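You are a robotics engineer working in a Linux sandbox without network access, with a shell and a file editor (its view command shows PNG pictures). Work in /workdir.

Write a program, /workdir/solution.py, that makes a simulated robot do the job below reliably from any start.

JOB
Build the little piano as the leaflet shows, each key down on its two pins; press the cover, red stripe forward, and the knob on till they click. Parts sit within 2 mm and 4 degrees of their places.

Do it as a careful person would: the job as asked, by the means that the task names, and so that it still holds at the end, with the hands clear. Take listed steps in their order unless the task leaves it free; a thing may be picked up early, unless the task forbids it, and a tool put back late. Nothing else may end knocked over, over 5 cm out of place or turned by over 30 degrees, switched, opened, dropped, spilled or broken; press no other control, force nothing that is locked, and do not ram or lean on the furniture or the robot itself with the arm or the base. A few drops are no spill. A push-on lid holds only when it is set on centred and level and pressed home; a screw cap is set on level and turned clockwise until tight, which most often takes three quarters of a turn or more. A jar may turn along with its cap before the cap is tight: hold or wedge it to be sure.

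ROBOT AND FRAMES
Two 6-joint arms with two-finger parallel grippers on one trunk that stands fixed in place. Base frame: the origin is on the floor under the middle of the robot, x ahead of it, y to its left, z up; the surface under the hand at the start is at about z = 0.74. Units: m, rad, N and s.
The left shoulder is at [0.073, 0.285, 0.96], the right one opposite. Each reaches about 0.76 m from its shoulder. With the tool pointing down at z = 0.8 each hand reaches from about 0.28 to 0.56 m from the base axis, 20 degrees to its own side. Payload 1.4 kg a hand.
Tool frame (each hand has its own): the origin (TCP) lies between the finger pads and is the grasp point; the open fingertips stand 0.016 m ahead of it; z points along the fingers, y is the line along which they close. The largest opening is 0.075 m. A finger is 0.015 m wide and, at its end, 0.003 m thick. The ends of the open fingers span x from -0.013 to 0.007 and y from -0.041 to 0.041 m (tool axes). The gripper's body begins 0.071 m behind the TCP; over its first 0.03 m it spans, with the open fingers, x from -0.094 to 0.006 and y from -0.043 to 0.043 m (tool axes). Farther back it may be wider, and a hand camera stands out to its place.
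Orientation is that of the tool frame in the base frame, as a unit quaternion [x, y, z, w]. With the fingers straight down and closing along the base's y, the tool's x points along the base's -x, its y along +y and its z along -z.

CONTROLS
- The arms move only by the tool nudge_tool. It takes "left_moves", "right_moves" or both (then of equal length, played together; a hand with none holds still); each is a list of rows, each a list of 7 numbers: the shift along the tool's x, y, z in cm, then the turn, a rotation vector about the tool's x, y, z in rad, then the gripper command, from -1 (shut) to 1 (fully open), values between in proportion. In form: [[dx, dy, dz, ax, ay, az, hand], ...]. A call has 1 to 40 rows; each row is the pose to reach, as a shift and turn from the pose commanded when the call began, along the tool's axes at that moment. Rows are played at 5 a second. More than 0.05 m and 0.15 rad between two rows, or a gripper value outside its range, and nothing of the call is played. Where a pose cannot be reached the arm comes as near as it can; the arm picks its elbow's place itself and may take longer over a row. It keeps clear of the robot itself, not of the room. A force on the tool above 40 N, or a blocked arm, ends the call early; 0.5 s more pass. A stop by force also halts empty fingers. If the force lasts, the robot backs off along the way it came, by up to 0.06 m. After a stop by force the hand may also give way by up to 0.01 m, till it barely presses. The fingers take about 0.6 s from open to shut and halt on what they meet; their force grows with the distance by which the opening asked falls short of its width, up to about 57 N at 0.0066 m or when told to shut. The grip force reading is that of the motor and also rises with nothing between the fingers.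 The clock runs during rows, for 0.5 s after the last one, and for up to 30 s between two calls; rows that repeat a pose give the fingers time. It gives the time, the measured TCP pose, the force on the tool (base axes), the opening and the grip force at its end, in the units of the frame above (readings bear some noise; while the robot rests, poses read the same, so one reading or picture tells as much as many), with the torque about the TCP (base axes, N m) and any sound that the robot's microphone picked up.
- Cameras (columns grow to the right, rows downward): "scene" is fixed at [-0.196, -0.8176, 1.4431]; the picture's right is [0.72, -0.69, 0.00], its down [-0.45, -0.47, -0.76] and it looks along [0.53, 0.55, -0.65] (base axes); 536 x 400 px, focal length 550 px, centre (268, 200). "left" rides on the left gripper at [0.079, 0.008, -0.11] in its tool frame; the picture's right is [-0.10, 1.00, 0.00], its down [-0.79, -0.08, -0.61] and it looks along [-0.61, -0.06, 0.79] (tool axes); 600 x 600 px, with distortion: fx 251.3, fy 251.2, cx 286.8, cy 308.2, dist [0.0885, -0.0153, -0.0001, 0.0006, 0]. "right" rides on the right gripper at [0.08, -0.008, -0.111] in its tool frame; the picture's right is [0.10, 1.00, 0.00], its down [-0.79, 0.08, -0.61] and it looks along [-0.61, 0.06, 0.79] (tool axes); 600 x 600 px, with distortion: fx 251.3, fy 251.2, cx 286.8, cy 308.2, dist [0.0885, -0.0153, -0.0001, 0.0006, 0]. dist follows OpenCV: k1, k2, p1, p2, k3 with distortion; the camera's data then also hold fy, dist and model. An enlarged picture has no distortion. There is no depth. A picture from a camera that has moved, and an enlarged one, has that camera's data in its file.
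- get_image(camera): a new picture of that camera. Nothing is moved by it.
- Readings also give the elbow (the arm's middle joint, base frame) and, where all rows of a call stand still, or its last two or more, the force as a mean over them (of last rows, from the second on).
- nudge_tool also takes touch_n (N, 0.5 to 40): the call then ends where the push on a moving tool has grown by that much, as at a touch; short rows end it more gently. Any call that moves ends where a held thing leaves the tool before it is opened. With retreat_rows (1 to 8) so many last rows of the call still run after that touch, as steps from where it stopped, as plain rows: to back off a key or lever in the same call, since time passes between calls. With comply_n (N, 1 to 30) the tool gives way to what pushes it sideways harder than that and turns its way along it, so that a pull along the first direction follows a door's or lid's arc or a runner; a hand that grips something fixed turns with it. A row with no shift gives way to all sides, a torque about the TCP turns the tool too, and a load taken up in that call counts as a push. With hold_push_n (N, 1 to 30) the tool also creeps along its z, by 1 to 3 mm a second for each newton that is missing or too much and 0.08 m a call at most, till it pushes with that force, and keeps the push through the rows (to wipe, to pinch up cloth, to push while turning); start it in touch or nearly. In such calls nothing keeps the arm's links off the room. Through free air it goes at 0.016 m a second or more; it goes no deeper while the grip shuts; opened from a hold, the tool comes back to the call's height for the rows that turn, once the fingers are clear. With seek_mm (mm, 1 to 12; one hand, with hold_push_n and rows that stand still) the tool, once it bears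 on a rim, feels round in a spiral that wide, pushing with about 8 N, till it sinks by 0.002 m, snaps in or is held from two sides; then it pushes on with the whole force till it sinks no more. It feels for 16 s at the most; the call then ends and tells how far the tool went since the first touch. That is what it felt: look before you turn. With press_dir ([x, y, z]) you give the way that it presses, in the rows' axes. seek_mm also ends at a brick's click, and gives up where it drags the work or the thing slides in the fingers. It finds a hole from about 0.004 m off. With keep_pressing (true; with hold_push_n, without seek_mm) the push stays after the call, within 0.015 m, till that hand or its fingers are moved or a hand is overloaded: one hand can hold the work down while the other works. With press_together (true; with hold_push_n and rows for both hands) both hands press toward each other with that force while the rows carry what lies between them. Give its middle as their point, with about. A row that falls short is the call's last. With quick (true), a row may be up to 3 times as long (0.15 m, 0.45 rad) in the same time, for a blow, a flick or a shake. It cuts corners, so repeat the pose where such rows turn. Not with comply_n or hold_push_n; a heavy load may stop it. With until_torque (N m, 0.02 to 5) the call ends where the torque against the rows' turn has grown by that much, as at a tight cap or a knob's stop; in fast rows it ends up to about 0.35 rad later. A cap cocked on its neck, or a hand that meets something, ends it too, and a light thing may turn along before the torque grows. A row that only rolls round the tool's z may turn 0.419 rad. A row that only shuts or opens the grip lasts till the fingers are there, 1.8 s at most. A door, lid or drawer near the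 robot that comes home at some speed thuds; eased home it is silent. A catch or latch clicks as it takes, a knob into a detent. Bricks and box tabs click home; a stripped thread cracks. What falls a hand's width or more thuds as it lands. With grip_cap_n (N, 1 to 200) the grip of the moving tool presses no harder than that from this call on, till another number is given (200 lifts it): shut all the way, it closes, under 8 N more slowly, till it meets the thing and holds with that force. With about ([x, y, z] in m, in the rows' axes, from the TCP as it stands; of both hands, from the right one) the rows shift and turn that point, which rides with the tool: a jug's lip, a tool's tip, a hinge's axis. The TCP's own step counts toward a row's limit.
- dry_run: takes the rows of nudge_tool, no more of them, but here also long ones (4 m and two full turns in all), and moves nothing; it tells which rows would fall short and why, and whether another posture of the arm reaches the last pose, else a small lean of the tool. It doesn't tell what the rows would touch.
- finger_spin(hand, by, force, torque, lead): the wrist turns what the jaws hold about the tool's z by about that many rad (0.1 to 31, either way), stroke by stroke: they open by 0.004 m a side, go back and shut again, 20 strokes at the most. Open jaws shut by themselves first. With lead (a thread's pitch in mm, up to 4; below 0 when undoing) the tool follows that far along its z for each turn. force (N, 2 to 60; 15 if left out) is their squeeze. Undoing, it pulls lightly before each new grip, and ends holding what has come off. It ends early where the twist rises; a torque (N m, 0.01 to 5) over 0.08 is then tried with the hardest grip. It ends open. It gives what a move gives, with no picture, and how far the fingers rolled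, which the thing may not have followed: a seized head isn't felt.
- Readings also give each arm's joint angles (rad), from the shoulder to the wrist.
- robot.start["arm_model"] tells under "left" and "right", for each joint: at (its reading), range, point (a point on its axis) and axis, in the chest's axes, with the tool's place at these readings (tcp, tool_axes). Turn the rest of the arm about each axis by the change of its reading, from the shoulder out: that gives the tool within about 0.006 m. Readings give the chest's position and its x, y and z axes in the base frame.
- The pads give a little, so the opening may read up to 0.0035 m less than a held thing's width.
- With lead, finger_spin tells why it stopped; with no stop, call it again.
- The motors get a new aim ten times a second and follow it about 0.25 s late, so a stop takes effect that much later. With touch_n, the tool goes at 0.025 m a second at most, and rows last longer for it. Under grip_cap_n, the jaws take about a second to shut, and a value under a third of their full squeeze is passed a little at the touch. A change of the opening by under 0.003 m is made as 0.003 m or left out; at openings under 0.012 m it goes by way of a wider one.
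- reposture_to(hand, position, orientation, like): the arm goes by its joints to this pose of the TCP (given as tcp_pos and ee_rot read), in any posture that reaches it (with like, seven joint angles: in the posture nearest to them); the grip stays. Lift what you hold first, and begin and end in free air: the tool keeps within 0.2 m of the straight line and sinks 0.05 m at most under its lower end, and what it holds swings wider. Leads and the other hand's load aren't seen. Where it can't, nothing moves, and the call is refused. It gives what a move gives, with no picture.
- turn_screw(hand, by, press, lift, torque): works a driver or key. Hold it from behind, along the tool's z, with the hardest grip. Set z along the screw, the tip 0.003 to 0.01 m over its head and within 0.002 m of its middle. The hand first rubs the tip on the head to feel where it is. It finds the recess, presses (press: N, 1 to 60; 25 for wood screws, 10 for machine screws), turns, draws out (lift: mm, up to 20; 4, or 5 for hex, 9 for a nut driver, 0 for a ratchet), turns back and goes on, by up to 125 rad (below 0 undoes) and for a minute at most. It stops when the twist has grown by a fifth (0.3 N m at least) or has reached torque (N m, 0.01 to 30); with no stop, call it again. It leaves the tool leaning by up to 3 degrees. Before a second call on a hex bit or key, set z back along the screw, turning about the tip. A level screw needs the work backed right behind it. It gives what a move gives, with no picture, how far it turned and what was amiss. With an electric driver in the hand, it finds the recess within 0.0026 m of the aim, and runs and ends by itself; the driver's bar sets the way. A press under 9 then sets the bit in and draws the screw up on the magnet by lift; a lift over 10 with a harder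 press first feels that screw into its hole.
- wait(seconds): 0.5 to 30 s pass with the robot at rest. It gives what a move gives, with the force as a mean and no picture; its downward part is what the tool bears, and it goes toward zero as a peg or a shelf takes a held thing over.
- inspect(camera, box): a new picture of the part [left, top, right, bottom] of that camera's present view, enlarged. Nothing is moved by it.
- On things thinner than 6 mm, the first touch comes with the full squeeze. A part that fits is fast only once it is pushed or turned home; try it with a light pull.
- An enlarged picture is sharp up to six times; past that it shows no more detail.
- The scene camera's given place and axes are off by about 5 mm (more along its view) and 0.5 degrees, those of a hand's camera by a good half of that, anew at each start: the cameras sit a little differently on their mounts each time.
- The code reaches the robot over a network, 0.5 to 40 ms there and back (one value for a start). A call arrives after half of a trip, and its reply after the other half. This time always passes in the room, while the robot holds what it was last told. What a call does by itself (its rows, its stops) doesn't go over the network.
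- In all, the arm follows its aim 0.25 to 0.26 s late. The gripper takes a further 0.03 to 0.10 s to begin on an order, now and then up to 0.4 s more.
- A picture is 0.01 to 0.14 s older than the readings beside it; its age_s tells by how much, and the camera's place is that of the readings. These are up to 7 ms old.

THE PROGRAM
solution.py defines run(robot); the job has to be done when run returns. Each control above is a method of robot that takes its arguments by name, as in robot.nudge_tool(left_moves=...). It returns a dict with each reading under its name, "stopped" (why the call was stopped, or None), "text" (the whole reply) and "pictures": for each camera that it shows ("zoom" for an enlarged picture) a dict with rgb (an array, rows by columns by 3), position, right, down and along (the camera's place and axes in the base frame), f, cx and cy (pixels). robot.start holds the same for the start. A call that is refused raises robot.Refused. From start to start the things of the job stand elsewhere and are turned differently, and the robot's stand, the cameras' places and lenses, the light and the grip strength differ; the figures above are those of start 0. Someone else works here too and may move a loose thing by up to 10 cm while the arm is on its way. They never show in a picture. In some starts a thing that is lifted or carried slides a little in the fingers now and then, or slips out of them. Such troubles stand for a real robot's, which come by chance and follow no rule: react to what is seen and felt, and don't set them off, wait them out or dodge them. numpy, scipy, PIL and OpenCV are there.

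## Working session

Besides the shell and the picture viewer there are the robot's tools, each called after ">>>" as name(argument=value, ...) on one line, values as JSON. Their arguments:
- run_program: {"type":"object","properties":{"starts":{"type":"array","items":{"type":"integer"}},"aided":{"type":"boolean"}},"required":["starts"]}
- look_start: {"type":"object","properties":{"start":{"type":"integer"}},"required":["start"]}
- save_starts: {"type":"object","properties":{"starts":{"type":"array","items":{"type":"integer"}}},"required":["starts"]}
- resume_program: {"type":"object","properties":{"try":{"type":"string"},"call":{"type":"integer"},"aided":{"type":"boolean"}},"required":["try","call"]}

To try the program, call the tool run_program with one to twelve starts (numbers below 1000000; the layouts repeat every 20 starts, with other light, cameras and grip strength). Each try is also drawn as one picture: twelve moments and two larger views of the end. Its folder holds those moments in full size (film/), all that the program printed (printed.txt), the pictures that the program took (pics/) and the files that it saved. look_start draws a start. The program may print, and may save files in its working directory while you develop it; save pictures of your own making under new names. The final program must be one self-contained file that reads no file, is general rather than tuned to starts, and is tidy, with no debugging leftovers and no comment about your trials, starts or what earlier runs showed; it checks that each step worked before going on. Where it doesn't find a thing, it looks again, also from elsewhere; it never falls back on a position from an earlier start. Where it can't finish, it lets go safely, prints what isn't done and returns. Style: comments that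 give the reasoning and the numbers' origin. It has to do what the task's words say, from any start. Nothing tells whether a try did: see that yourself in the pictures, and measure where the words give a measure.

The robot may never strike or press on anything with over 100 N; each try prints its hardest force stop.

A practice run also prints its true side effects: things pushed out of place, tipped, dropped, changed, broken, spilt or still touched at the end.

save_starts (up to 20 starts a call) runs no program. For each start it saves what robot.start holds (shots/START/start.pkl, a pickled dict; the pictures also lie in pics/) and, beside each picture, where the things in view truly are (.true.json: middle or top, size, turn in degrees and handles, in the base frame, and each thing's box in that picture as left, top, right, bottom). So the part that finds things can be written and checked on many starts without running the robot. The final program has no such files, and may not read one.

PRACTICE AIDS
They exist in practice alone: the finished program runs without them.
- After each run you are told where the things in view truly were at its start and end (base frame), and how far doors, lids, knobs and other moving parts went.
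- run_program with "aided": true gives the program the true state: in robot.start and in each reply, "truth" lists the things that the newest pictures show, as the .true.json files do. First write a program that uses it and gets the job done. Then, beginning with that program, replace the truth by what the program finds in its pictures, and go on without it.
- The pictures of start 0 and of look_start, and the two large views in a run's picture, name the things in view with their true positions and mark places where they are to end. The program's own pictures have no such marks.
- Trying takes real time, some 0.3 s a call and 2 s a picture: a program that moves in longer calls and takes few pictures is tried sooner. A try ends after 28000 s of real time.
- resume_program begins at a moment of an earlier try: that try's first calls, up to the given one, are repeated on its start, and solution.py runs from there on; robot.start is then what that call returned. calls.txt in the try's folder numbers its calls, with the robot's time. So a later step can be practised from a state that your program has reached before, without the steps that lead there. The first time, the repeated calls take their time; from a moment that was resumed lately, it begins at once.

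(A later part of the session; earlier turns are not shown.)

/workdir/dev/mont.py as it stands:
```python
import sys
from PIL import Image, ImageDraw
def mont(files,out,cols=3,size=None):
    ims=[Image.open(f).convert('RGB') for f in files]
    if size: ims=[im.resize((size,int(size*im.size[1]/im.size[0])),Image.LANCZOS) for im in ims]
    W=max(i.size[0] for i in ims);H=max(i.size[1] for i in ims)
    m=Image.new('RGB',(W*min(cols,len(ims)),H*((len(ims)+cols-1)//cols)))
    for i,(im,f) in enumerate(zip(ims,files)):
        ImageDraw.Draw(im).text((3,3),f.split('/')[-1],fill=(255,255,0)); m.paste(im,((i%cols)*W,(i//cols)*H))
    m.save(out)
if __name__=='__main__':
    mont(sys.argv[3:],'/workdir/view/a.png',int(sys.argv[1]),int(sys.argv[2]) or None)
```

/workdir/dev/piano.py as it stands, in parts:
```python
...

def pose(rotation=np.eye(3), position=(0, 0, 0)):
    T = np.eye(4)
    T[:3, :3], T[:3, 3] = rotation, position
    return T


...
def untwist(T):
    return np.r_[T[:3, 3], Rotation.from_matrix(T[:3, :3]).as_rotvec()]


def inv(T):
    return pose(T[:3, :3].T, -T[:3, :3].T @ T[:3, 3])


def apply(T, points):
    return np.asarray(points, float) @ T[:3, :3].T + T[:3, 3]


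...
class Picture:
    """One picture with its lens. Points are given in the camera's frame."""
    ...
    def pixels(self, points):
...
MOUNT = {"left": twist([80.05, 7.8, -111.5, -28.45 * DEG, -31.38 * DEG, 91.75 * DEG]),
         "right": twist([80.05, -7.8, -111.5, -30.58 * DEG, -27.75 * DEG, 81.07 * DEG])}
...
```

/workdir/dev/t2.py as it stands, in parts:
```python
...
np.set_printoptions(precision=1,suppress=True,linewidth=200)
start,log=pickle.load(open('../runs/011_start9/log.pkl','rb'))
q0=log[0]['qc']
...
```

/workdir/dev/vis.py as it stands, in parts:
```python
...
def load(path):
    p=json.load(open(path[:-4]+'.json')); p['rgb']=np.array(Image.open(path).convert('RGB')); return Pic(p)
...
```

>>> run_program(starts=[46,67,90,137,151,162], aided=true)

```text
start 46: the program ran to its end; ended at 78 s after 64 calls; force stops 0; side effects: none; picture: runs/016_start46/film.png
truly, at the start (base frame, m): key bed middle [0.335, 0.064, 0.765], turned -84.0 degrees; c note key middle [0.274, 0.35, 0.752], turned -4.0 degrees; sharp key middle [0.385, -0.138, 0.758], turned 73.0 degrees; d note key middle [0.482, 0.34, 0.752], turned -2.0 degrees; sharp key middle [0.363, -0.194, 0.758], turned -91.0 degrees; e note key middle [0.222, 0.352, 0.752], turned -2.0 degrees; f note key middle [0.394, 0.428, 0.753], turned -3.0 degrees; sharp key middle [0.382, -0.245, 0.758], turned -91.0 degrees; g note key middle [0.326, 0.347, 0.752], turned -3.0 degrees; sharp key middle [0.363, -0.286, 0.758], turned -92.0 degrees; a note key middle [0.43, 0.343, 0.752], turned -4.0 degrees; sharp key middle [0.363, -0.332, 0.758], turned -89.0 degrees; b note key middle [0.215, -0.22, 0.752], turned 179.0 degrees; top c note key middle [0.271, -0.272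, 0.752], turned 180.0 degrees; key cover middle [0.475, -0.24, 0.754], turned -90.0 degrees; volume knob middle [0.474, 0.451, 0.753], turned 73.0 degrees
truly, at the end (base frame, m): key bed middle [0.335, 0.064, 0.765], turned -84.0 degrees; c note key middle [0.274, 0.35, 0.752], turned -4.0 degrees; sharp key middle [0.385, -0.138, 0.758], turned 73.0 degrees; d note key middle [0.482, 0.34, 0.752], turned -2.0 degrees; sharp key middle [0.363, -0.194, 0.758], turned -91.0 degrees; e note key middle [0.222, 0.352, 0.752], turned -2.0 degrees; f note key middle [0.394, 0.428, 0.753], turned -3.0 degrees; sharp key middle [0.382, -0.245, 0.758], turned -91.0 degrees; g note key middle [0.326, 0.347, 0.752], turned -3.0 degrees; sharp key middle [0.363, -0.286, 0.758], turned -92.0 degrees; a note key middle [0.43, 0.343, 0.752], turned -4.0 degrees; sharp key middle [0.363, -0.332, 0.758], turned -89.0 degrees; b note key middle [0.215, -0.22, 0.752], turned 179.0 degrees; top c note key middle [0.271, -0.272, 0.752], turned 180.0 degrees; key cover middle [0.475, -0.24, 0.754], turned -90.0 degrees; volume knob middle [0.474, 0.451, 0.753], turned 73.0 degrees
left [ 4.3 20.1 14.8 11.7 10.7 12.5]
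right [ 3.1 22.5 14.  16.5  7.5 12.9]

start 67: the program ran to its end; ended at 77 s after 64 calls; force stops 0; side effects: none; picture: runs/016_start67/film.png
truly, at the start (base frame, m): key bed middle [0.475, 0.01, 0.765], turned -97.0 degrees; c note key middle [0.367, 0.283, 0.752], turned -1.0 degrees; sharp key middle [0.461, -0.21, 0.758], turned -87.0 degrees; d note key middle [0.58, 0.353, 0.752], turned -173.0 degrees; sharp key middle [0.462, -0.256, 0.758], turned -90.0 degrees; e note key middle [0.315, 0.283, 0.752], turned 1.0 degrees; f note key middle [0.471, 0.283, 0.752], turned 2.0 degrees; sharp key middle [0.463, -0.302, 0.758], turned -89.0 degrees; g note key middle [0.419, 0.283, 0.752], turned 0.0 degrees; sharp key middle [0.464, -0.348, 0.758], turned -91.0 degrees; a note key middle [0.523, 0.283, 0.752], turned -1.0 degrees; sharp key middle [0.465, -0.394, 0.758], turned -88.0 degrees; b note key middle [0.311, -0.261, 0.752], turned 8.0 degrees; top c note key middle [0.367, -0.284, 0.752], turned -178.0 degrees; key cover middle [0.575, -0.3, 0.754], turned -89.0 degrees; volume knob middle [0.445, 0.408, 0.753], turned -90.0 degrees
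truly, at the end (base frame, m): key bed middle [0.475, 0.01, 0.765], turned -97.0 degrees; c note key middle [0.367, 0.283, 0.752], turned -1.0 degrees; sharp key middle [0.461, -0.21, 0.758], turned -87.0 degrees; d note key middle [0.58, 0.353, 0.752], turned -173.0 degrees; sharp key middle [0.462, -0.256, 0.758], turned -90.0 degrees; e note key middle [0.315, 0.283, 0.752], turned 1.0 degrees; f note key middle [0.471, 0.283, 0.752], turned 2.0 degrees; sharp key middle [0.463, -0.302, 0.758], turned -89.0 degrees; g note key middle [0.419, 0.283, 0.752], turned 0.0 degrees; sharp key middle [0.464, -0.348, 0.758], turned -91.0 degrees; a note key middle [0.523, 0.283, 0.752], turned -1.0 degrees; sharp key middle [0.465, -0.394, 0.758], turned -88.0 degrees; b note key middle [0.311, -0.261, 0.752], turned 8.0 degrees; top c note key middle [0.367, -0.284, 0.752], turned -178.0 degrees; key cover middle [0.575, -0.3, 0.754], turned -89.0 degrees; volume knob middle [0.445, 0.408, 0.753], turned -90.0 degrees
left [ 4.8 19.8 12.  12.5 11.6 15. ]
right [ 2.4 20.6 15.3 15.2  9.5 15.6]

start 90: the program ran to its end; ended at 75 s after 64 calls; force stops 0; side effects: none; picture: runs/016_start90/film.png
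truly, at the start (base frame, m): key bed middle [0.467, -0.033, 0.765], turned 1.0 degrees; c note key middle [0.37, 0.238, 0.752], turned -1.0 degrees; sharp key middle [0.474, -0.256, 0.758], turned -89.0 degrees; d note key middle [0.578, 0.238, 0.752], turned 1.0 degrees; sharp key middle [0.472, -0.302, 0.758], turned -92.0 degrees; e note key middle [0.318, 0.238, 0.752], turned 1.0 degrees; f note key middle [0.474, 0.238, 0.752], turned 2.0 degrees; sharp key middle [0.471, -0.348, 0.758], turned -91.0 degrees; g note key middle [0.422, 0.238, 0.752], turned 0.0 degrees; sharp key middle [0.468, -0.409, 0.758], turned 88.0 degrees; a note key middle [0.526, 0.238, 0.752], turned -1.0 degrees; sharp key middle [0.469, -0.44, 0.758], turned -90.0 degrees; b note key middle [0.324, -0.324, 0.752], turned 178.0 degrees; top c note key middle [0.376, -0.325, 0.752], turned 180.0 degrees; key cover middle [0.584, -0.35, 0.754], turned -91.0 degrees; volume knob middle [0.527, 0.367, 0.753], turned 24.0 degrees
truly, at the end (base frame, m): key bed middle [0.467, -0.033, 0.765], turned 1.0 degrees; c note key middle [0.37, 0.238, 0.752], turned -1.0 degrees; sharp key middle [0.474, -0.256, 0.758], turned -89.0 degrees; d note key middle [0.578, 0.238, 0.752], turned 1.0 degrees; sharp key middle [0.472, -0.302, 0.758], turned -92.0 degrees; e note key middle [0.318, 0.238, 0.752], turned 1.0 degrees; f note key middle [0.474, 0.238, 0.752], turned 2.0 degrees; sharp key middle [0.471, -0.348, 0.758], turned -91.0 degrees; g note key middle [0.422, 0.238, 0.752], turned 0.0 degrees; sharp key middle [0.468, -0.409, 0.758], turned 88.0 degrees; a note key middle [0.526, 0.238, 0.752], turned -1.0 degrees; sharp key middle [0.469, -0.44, 0.758], turned -90.0 degrees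; b note key middle [0.324, -0.324, 0.752], turned 178.0 degrees; top c note key middle [0.376, -0.325, 0.752], turned 180.0 degrees; key cover middle [0.584, -0.35, 0.754], turned -91.0 degrees; volume knob middle [0.527, 0.367, 0.753], turned 24.0 degrees
left [ 0.9 20.8 10.6  8.5 17.8 11.6]
right [ 0.6 21.5 13.6 16.7 15.2 14.6]

start 137: the program ran to its end; ended at 74 s after 64 calls; force stops 0; side effects: none; picture: runs/016_start137/film.png
truly, at the start (base frame, m): key bed middle [0.362, -0.031, 0.765], turned 84.0 degrees; c note key middle [0.363, 0.244, 0.752], turned -4.0 degrees; sharp key middle [0.463, -0.248, 0.758], turned -88.0 degrees; d note key middle [0.571, 0.232, 0.752], turned -2.0 degrees; sharp key middle [0.463, -0.294, 0.758], turned -91.0 degrees; e note key middle [0.311, 0.247, 0.752], turned -2.0 degrees; f note key middle [0.467, 0.238, 0.752], turned -1.0 degrees; sharp key middle [0.463, -0.34, 0.758], turned -90.0 degrees; g note key middle [0.417, 0.23, 0.752], turned 170.0 degrees; sharp key middle [0.463, -0.386, 0.758], turned -92.0 degrees; a note key middle [0.519, 0.235, 0.752], turned -4.0 degrees; sharp key middle [0.463, -0.432, 0.758], turned -89.0 degrees; b note key middle [0.315, -0.32, 0.752], turned 179.0 degrees; top c note key middle [0.367, -0.32, 0.752], turned -179.0 degrees; key cover middle [0.575, -0.34, 0.754], turned -90.0 degrees; volume knob middle [0.448, 0.364, 0.753], turned -93.0 degrees
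truly, at the end (base frame, m): key bed middle [0.362, -0.031, 0.765], turned 84.0 degrees; c note key middle [0.363, 0.244, 0.752], turned -4.0 degrees; sharp key middle [0.463, -0.248, 0.758], turned -88.0 degrees; d note key middle [0.571, 0.232, 0.752], turned -2.0 degrees; sharp key middle [0.463, -0.294, 0.758], turned -91.0 degrees; e note key middle [0.311, 0.247, 0.752], turned -2.0 degrees; f note key middle [0.467, 0.238, 0.752], turned -1.0 degrees; sharp key middle [0.463, -0.34, 0.758], turned -90.0 degrees; g note key middle [0.417, 0.23, 0.752], turned 170.0 degrees; sharp key middle [0.463, -0.386, 0.758], turned -92.0 degrees; a note key middle [0.519, 0.235, 0.752], turned -4.0 degrees; sharp key middle [0.463, -0.432, 0.758], turned -89.0 degrees; b note key middle [0.315, -0.32, 0.752], turned 179.0 degrees; top c note key middle [0.367, -0.32, 0.752], turned -179.0 degrees; key cover middle [0.575, -0.34, 0.754], turned -90.0 degrees; volume knob middle [0.448, 0.364, 0.753], turned -93.0 degrees
left [ 2.6 21.6 15.3 10.5  8.7 11.2]
right [ 3.7 20.4 25.8 17.9 11.8 11.9]

start 151: the program ran to its end; ended at 76 s after 64 calls; force stops 0; side effects: none; picture: runs/016_start151/film.png
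truly, at the start (base frame, m): key bed middle [0.509, -0.026, 0.765], turned 164.0 degrees; c note key middle [0.425, 0.235, 0.752], turned 1.0 degrees; sharp key middle [0.512, -0.248, 0.758], turned -88.0 degrees; d note key middle [0.633, 0.241, 0.752], turned 3.0 degrees; sharp key middle [0.512, -0.294, 0.758], turned -91.0 degrees; e note key middle [0.373, 0.233, 0.752], turned 3.0 degrees; f note key middle [0.529, 0.238, 0.752], turned 4.0 degrees; sharp key middle [0.513, -0.34, 0.758], turned -90.0 degrees; g note key middle [0.477, 0.236, 0.752], turned 2.0 degrees; sharp key middle [0.512, -0.386, 0.758], turned -92.0 degrees; a note key middle [0.581, 0.239, 0.752], turned 1.0 degrees; sharp key middle [0.512, -0.432, 0.758], turned -89.0 degrees; b note key middle [0.365, -0.32, 0.752], turned 179.0 degrees; top c note key middle [0.417, -0.32, 0.752], turned -179.0 degrees; key cover middle [0.625, -0.34, 0.754], turned -90.0 degrees; volume knob middle [0.633, 0.363, 0.753], turned 146.0 degrees
truly, at the end (base frame, m): key bed middle [0.509, -0.026, 0.765], turned 164.0 degrees; c note key middle [0.425, 0.235, 0.752], turned 1.0 degrees; sharp key middle [0.512, -0.248, 0.758], turned -88.0 degrees; d note key middle [0.633, 0.241, 0.752], turned 3.0 degrees; sharp key middle [0.512, -0.294, 0.758], turned -91.0 degrees; e note key middle [0.373, 0.233, 0.752], turned 3.0 degrees; f note key middle [0.529, 0.238, 0.752], turned 4.0 degrees; sharp key middle [0.513, -0.34, 0.758], turned -90.0 degrees; g note key middle [0.477, 0.236, 0.752], turned 2.0 degrees; sharp key middle [0.512, -0.386, 0.758], turned -92.0 degrees; a note key middle [0.581, 0.239, 0.752], turned 1.0 degrees; sharp key middle [0.512, -0.432, 0.758], turned -89.0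 degrees; b note key middle [0.365, -0.32, 0.752], turned 179.0 degrees; top c note key middle [0.417, -0.32, 0.752], turned -179.0 degrees; key cover middle [0.625, -0.34, 0.754], turned -90.0 degrees; volume knob middle [0.633, 0.363, 0.753], turned 146.0 degrees
left [ 3.5 22.9 14.5  9.4 10.2 14.1]
right [ 4.7 18.5 15.   9.8 16.3 10.6]

start 162: the program ran to its end; ended at 77 s after 64 calls; force stops 0; side effects: none; picture: runs/016_start162/film.png
truly, at the start (base frame, m): key bed middle [0.421, -0.089, 0.765], turned -149.0 degrees; c note key middle [0.374, 0.207, 0.752], turned -3.0 degrees; sharp key middle [0.463, -0.298, 0.758], turned -88.0 degrees; d note key middle [0.582, 0.201, 0.752], turned -1.0 degrees; sharp key middle [0.463, -0.344, 0.758], turned -91.0 degrees; e note key middle [0.322, 0.208, 0.752], turned -1.0 degrees; f note key middle [0.478, 0.204, 0.752], turned 0.0 degrees; sharp key middle [0.463, -0.39, 0.758], turned -90.0 degrees; g note key middle [0.426, 0.205, 0.752], turned -2.0 degrees; sharp key middle [0.463, -0.436, 0.758], turned -92.0 degrees; a note key middle [0.53, 0.203, 0.752], turned -3.0 degrees; sharp key middle [0.463, -0.482, 0.758], turned -89.0 degrees; b note key middle [0.315, -0.37, 0.752], turned 179.0 degrees; top c note key middle [0.367, -0.37, 0.752], turned -179.0 degrees; key cover middle [0.575, -0.39, 0.754], turned -90.0 degrees; volume knob middle [0.514, 0.32, 0.753], turned -7.0 degrees
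truly, at the end (base frame, m): key bed middle [0.421, -0.089, 0.765], turned -149.0 degrees; c note key middle [0.374, 0.207, 0.752], turned -3.0 degrees; sharp key middle [0.463, -0.298, 0.758], turned -88.0 degrees; d note key middle [0.582, 0.201, 0.752], turned -1.0 degrees; sharp key middle [0.463, -0.344, 0.758], turned -91.0 degrees; e note key middle [0.322, 0.208, 0.752], turned -1.0 degrees; f note key middle [0.478, 0.204, 0.752], turned 0.0 degrees; sharp key middle [0.463, -0.39, 0.758], turned -90.0 degrees; g note key middle [0.426, 0.205, 0.752], turned -2.0 degrees; sharp key middle [0.463, -0.436, 0.758], turned -92.0 degrees; a note key middle [0.53, 0.203, 0.752], turned -3.0 degrees; sharp key middle [0.463, -0.482, 0.758], turned -89.0 degrees; b note key middle [0.315, -0.37, 0.752], turned 179.0 degrees; top c note key middle [0.367, -0.37, 0.752], turned -179.0 degrees; key cover middle [0.575, -0.39, 0.754], turned -90.0 degrees; volume knob middle [0.514, 0.32, 0.753], turned -7.0 degrees
left [ 3.6 19.3 15.7  9.6 13.2 11.8]
right [ 2.9 18.9 14.  10.9 12.9 14.4]
```

```bash
cd /workdir; ls runs/015_start23/pics | grep png | tr '\n' ' '; P=runs/015_start23/pics; python3 dev/mont.py 4 450 $P/{004,006,008,010,012,014,016,018}_left.png $(ls $P/*zoom.png)
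```

```text
000_left.png 000_right.png 000_scene.png 005_left.png 007_left.png 010_left.png 012_left.png 015_left.png 017_left.png 020_left.png 022_left.png 026_left.png 027_zoom.png 029_left.png 030_zoom.png 032_left.png 033_zoom.png 036_left.png 037_zoom.png 042_right.png 044_right.png 046_right.png 049_right.png 051_right.png 054_right.png 056_right.png 059_right.png 063_right.png 064_zoom.png 066_right.png 067_zoom.png 069_right.png 070_zoom.png 072_right.png 073_zoom.png Traceback (most recent call last):
  File "/workdir/dev/mont.py", line 12, in <module>
    mont(sys.argv[3:],'/workdir/view/a.png',int(sys.argv[1]),int(sys.argv[2]) or None)
    ~~~~^^^^^^^^^^^^^^^^^^^^^^^^^^^^^^^^^^^^^^^^^^^^^^^^^^^^^^^^^^^^^^^^^^^^^^^^^^^^^^
  File "/workdir/dev/mont.py", line 4, in mont
    ims=[Image.open(f).convert('RGB') for f in files]
         ~~~~~~~~~~^^^
    fp = builtins.open(filename, "rb")
FileNotFoundError: [Errno 2] No such file or directory: 'runs/015_start23/pics/004_left.png'
```

View /workdir/view/a.png

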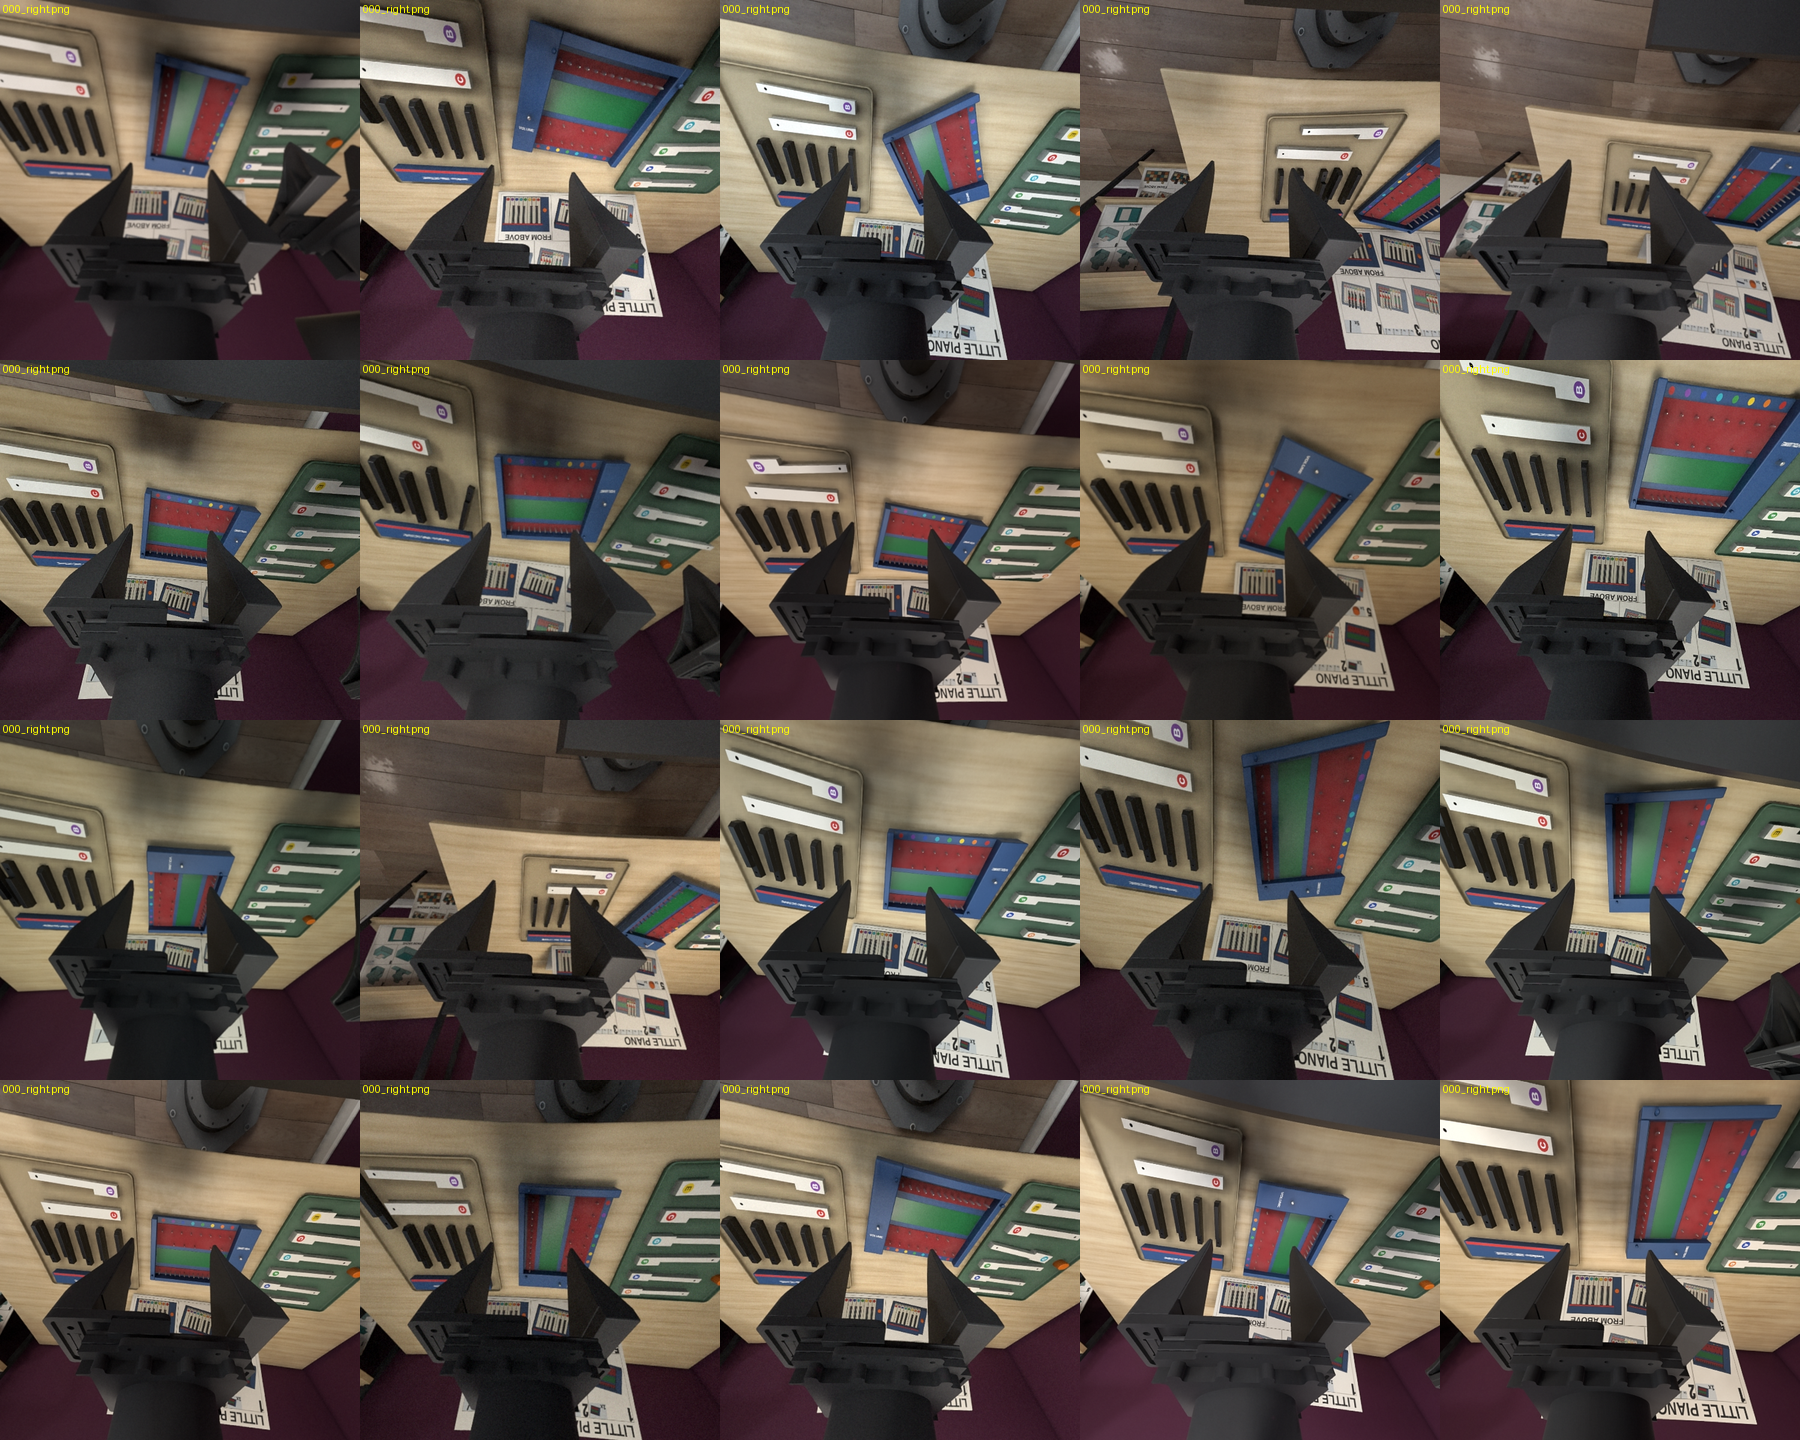

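```bash
cd /workdir; P=runs/015_start23/pics; python3 dev/mont.py 4 420 $P/{005,007}_left.png $P/{042,044,046,049,054,056}_right.png $P/{027,030,033,070}_zoom.png
```

```text
(no output)
```

View /workdir/view/a.png

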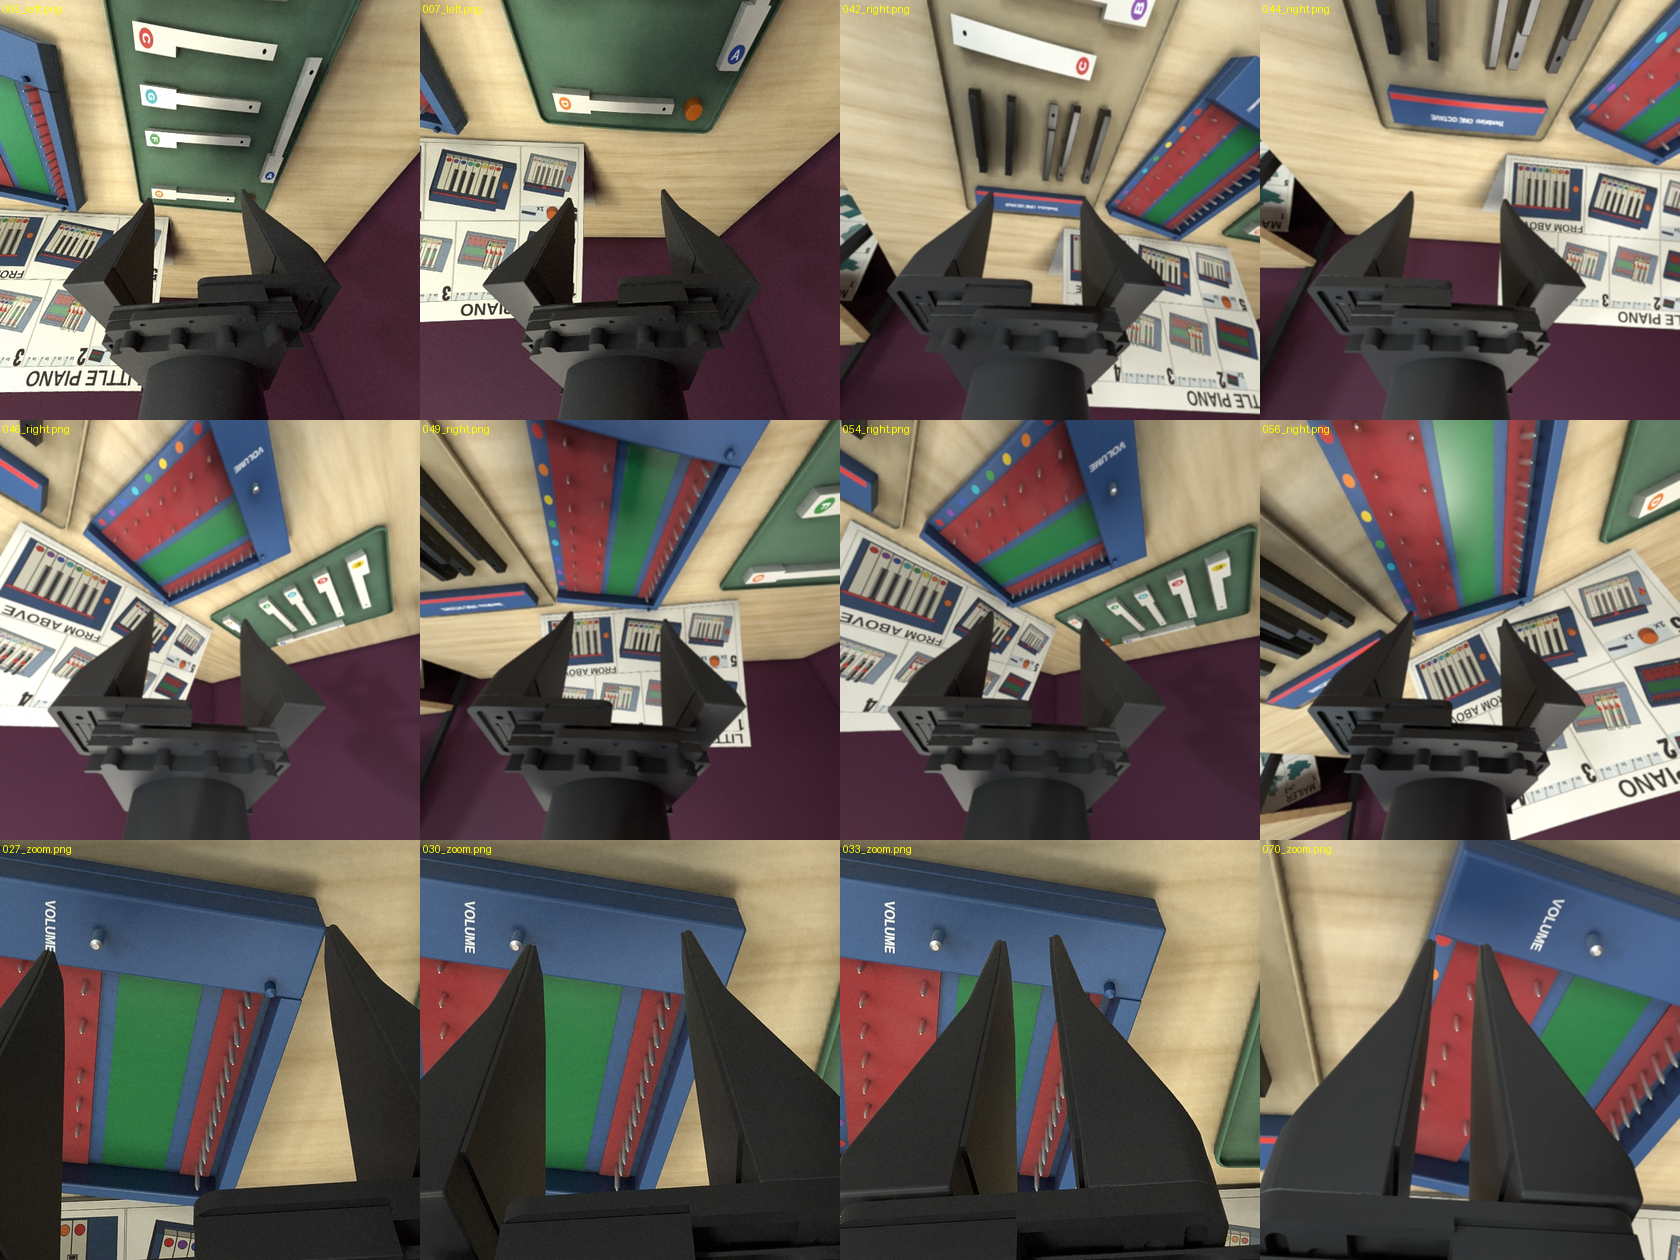

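```bash
cd /workdir/dev; cat > dv.py <<'EOF'
from piano import *
import pickle,glob,json,time,sys
from PIL import Image
np.set_printoptions(precision=2,suppress=True,linewidth=200)
def show(T): v=untwist(T); return np.r_[v[:3],np.degrees(v[3:])]
def rect(p,T,xr,yr,res=0.2,grid=10,gamma=1):
    X,Y=np.meshgrid(np.arange(xr[0],xr[1],res),np.arange(yr[1],yr[0],-res))
    uv=p.pixels(apply(T,np.stack([X,Y,X*0],-1))).astype(np.float32)
    im=np.clip(cv2.remap(p.rgb,uv[...,0],uv[...,1],cv2.INTER_CUBIC),0,255); im=(255*(im/255.)**gamma).astype(np.uint8)
    if grid:
        for x in np.arange(np.ceil(xr[0]/grid),xr[1]/grid)*grid:
            u=int(round((x-xr[0])/res)); im[::4,u:u+1]=(255,255,255); cv2.putText(im,'%g'%x,(u-10,10),0,0.36,(255,255,0),1)
        for y in np.arange(np.ceil(yr[0]/grid),yr[1]/grid)*grid:
            v=int(round((yr[1]-y)/res)); im[v:v+1,::4]=(255,255,255); cv2.putText(im,'%g'%y,(0,v+3),0,0.36,(255,255,0),1)
    return im
def mont(ims,cols=3,size=None,out='/workdir/view/a.png'):
    if size: ims=[cv2.resize(i,(size,int(size*i.shape[0]/i.shape[1])),interpolation=cv2.INTER_AREA) for i in ims]
    H=max(i.shape[0] for i in ims);W=max(i.shape[1] for i in ims); m=np.zeros((H*((len(ims)+cols-1)//cols),W*min(cols,len(ims)),3),np.uint8)
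    for k,i in enumerate(ims): m[k//cols*H:k//cols*H+i.shape[0],k%cols*W:k%cols*W+i.shape[1]]=i
    Image.fromarray(m).save(out)
def logs(pat='/workdir/runs/01[56]_*'):
    for d in sorted(glob.glob(pat)):
        start,log,tr=pickle.load(open(d+'/log.pkl','rb')); yield d.split('/')[-1],type('R',(),dict(start=start)),log,tr
def loadpic(path):
    p=json.load(open(path[:-4]+'.json')); p['rgb']=np.array(Image.open(path).convert('RGB')); P=Picture(p)
    U,_,V=np.linalg.svd(np.array([p['right'],p['down'],p['along']]).T); P.T=pose(U@V,np.array(p['position'])*1000); return P
EOF
cat > t3.py <<'EOF'
from dv import *
ims=[]
for name,R,log,tr in list(logs())[:3]:
  for l in log:
    if l['tag']=='fingers' and l['side']=='right' and 30<l['width']<50:
        p=Picture(l['ps'][1]); C=inv(MOUNT['right']); w=l['width']/2
        ims.append(rect(p,C@pose(np.array([[1,0,0],[0,0,-1],[0,1,0]]).T,(0,w,0)),(-70,20),(-25,65),gamma=0.5))
        ims.append(rect(p,C@pose(np.array([[0,1,0],[0,0,-1],[-1,0,0]]).T,(3,w,0)),(-45,45),(-25,65),gamma=0.5))
        print(l['width'])
mont(ims[::2]+ims[1::2],3)
EOF
python3 t3.py
```

```text
40.0
40.0
40.0
```

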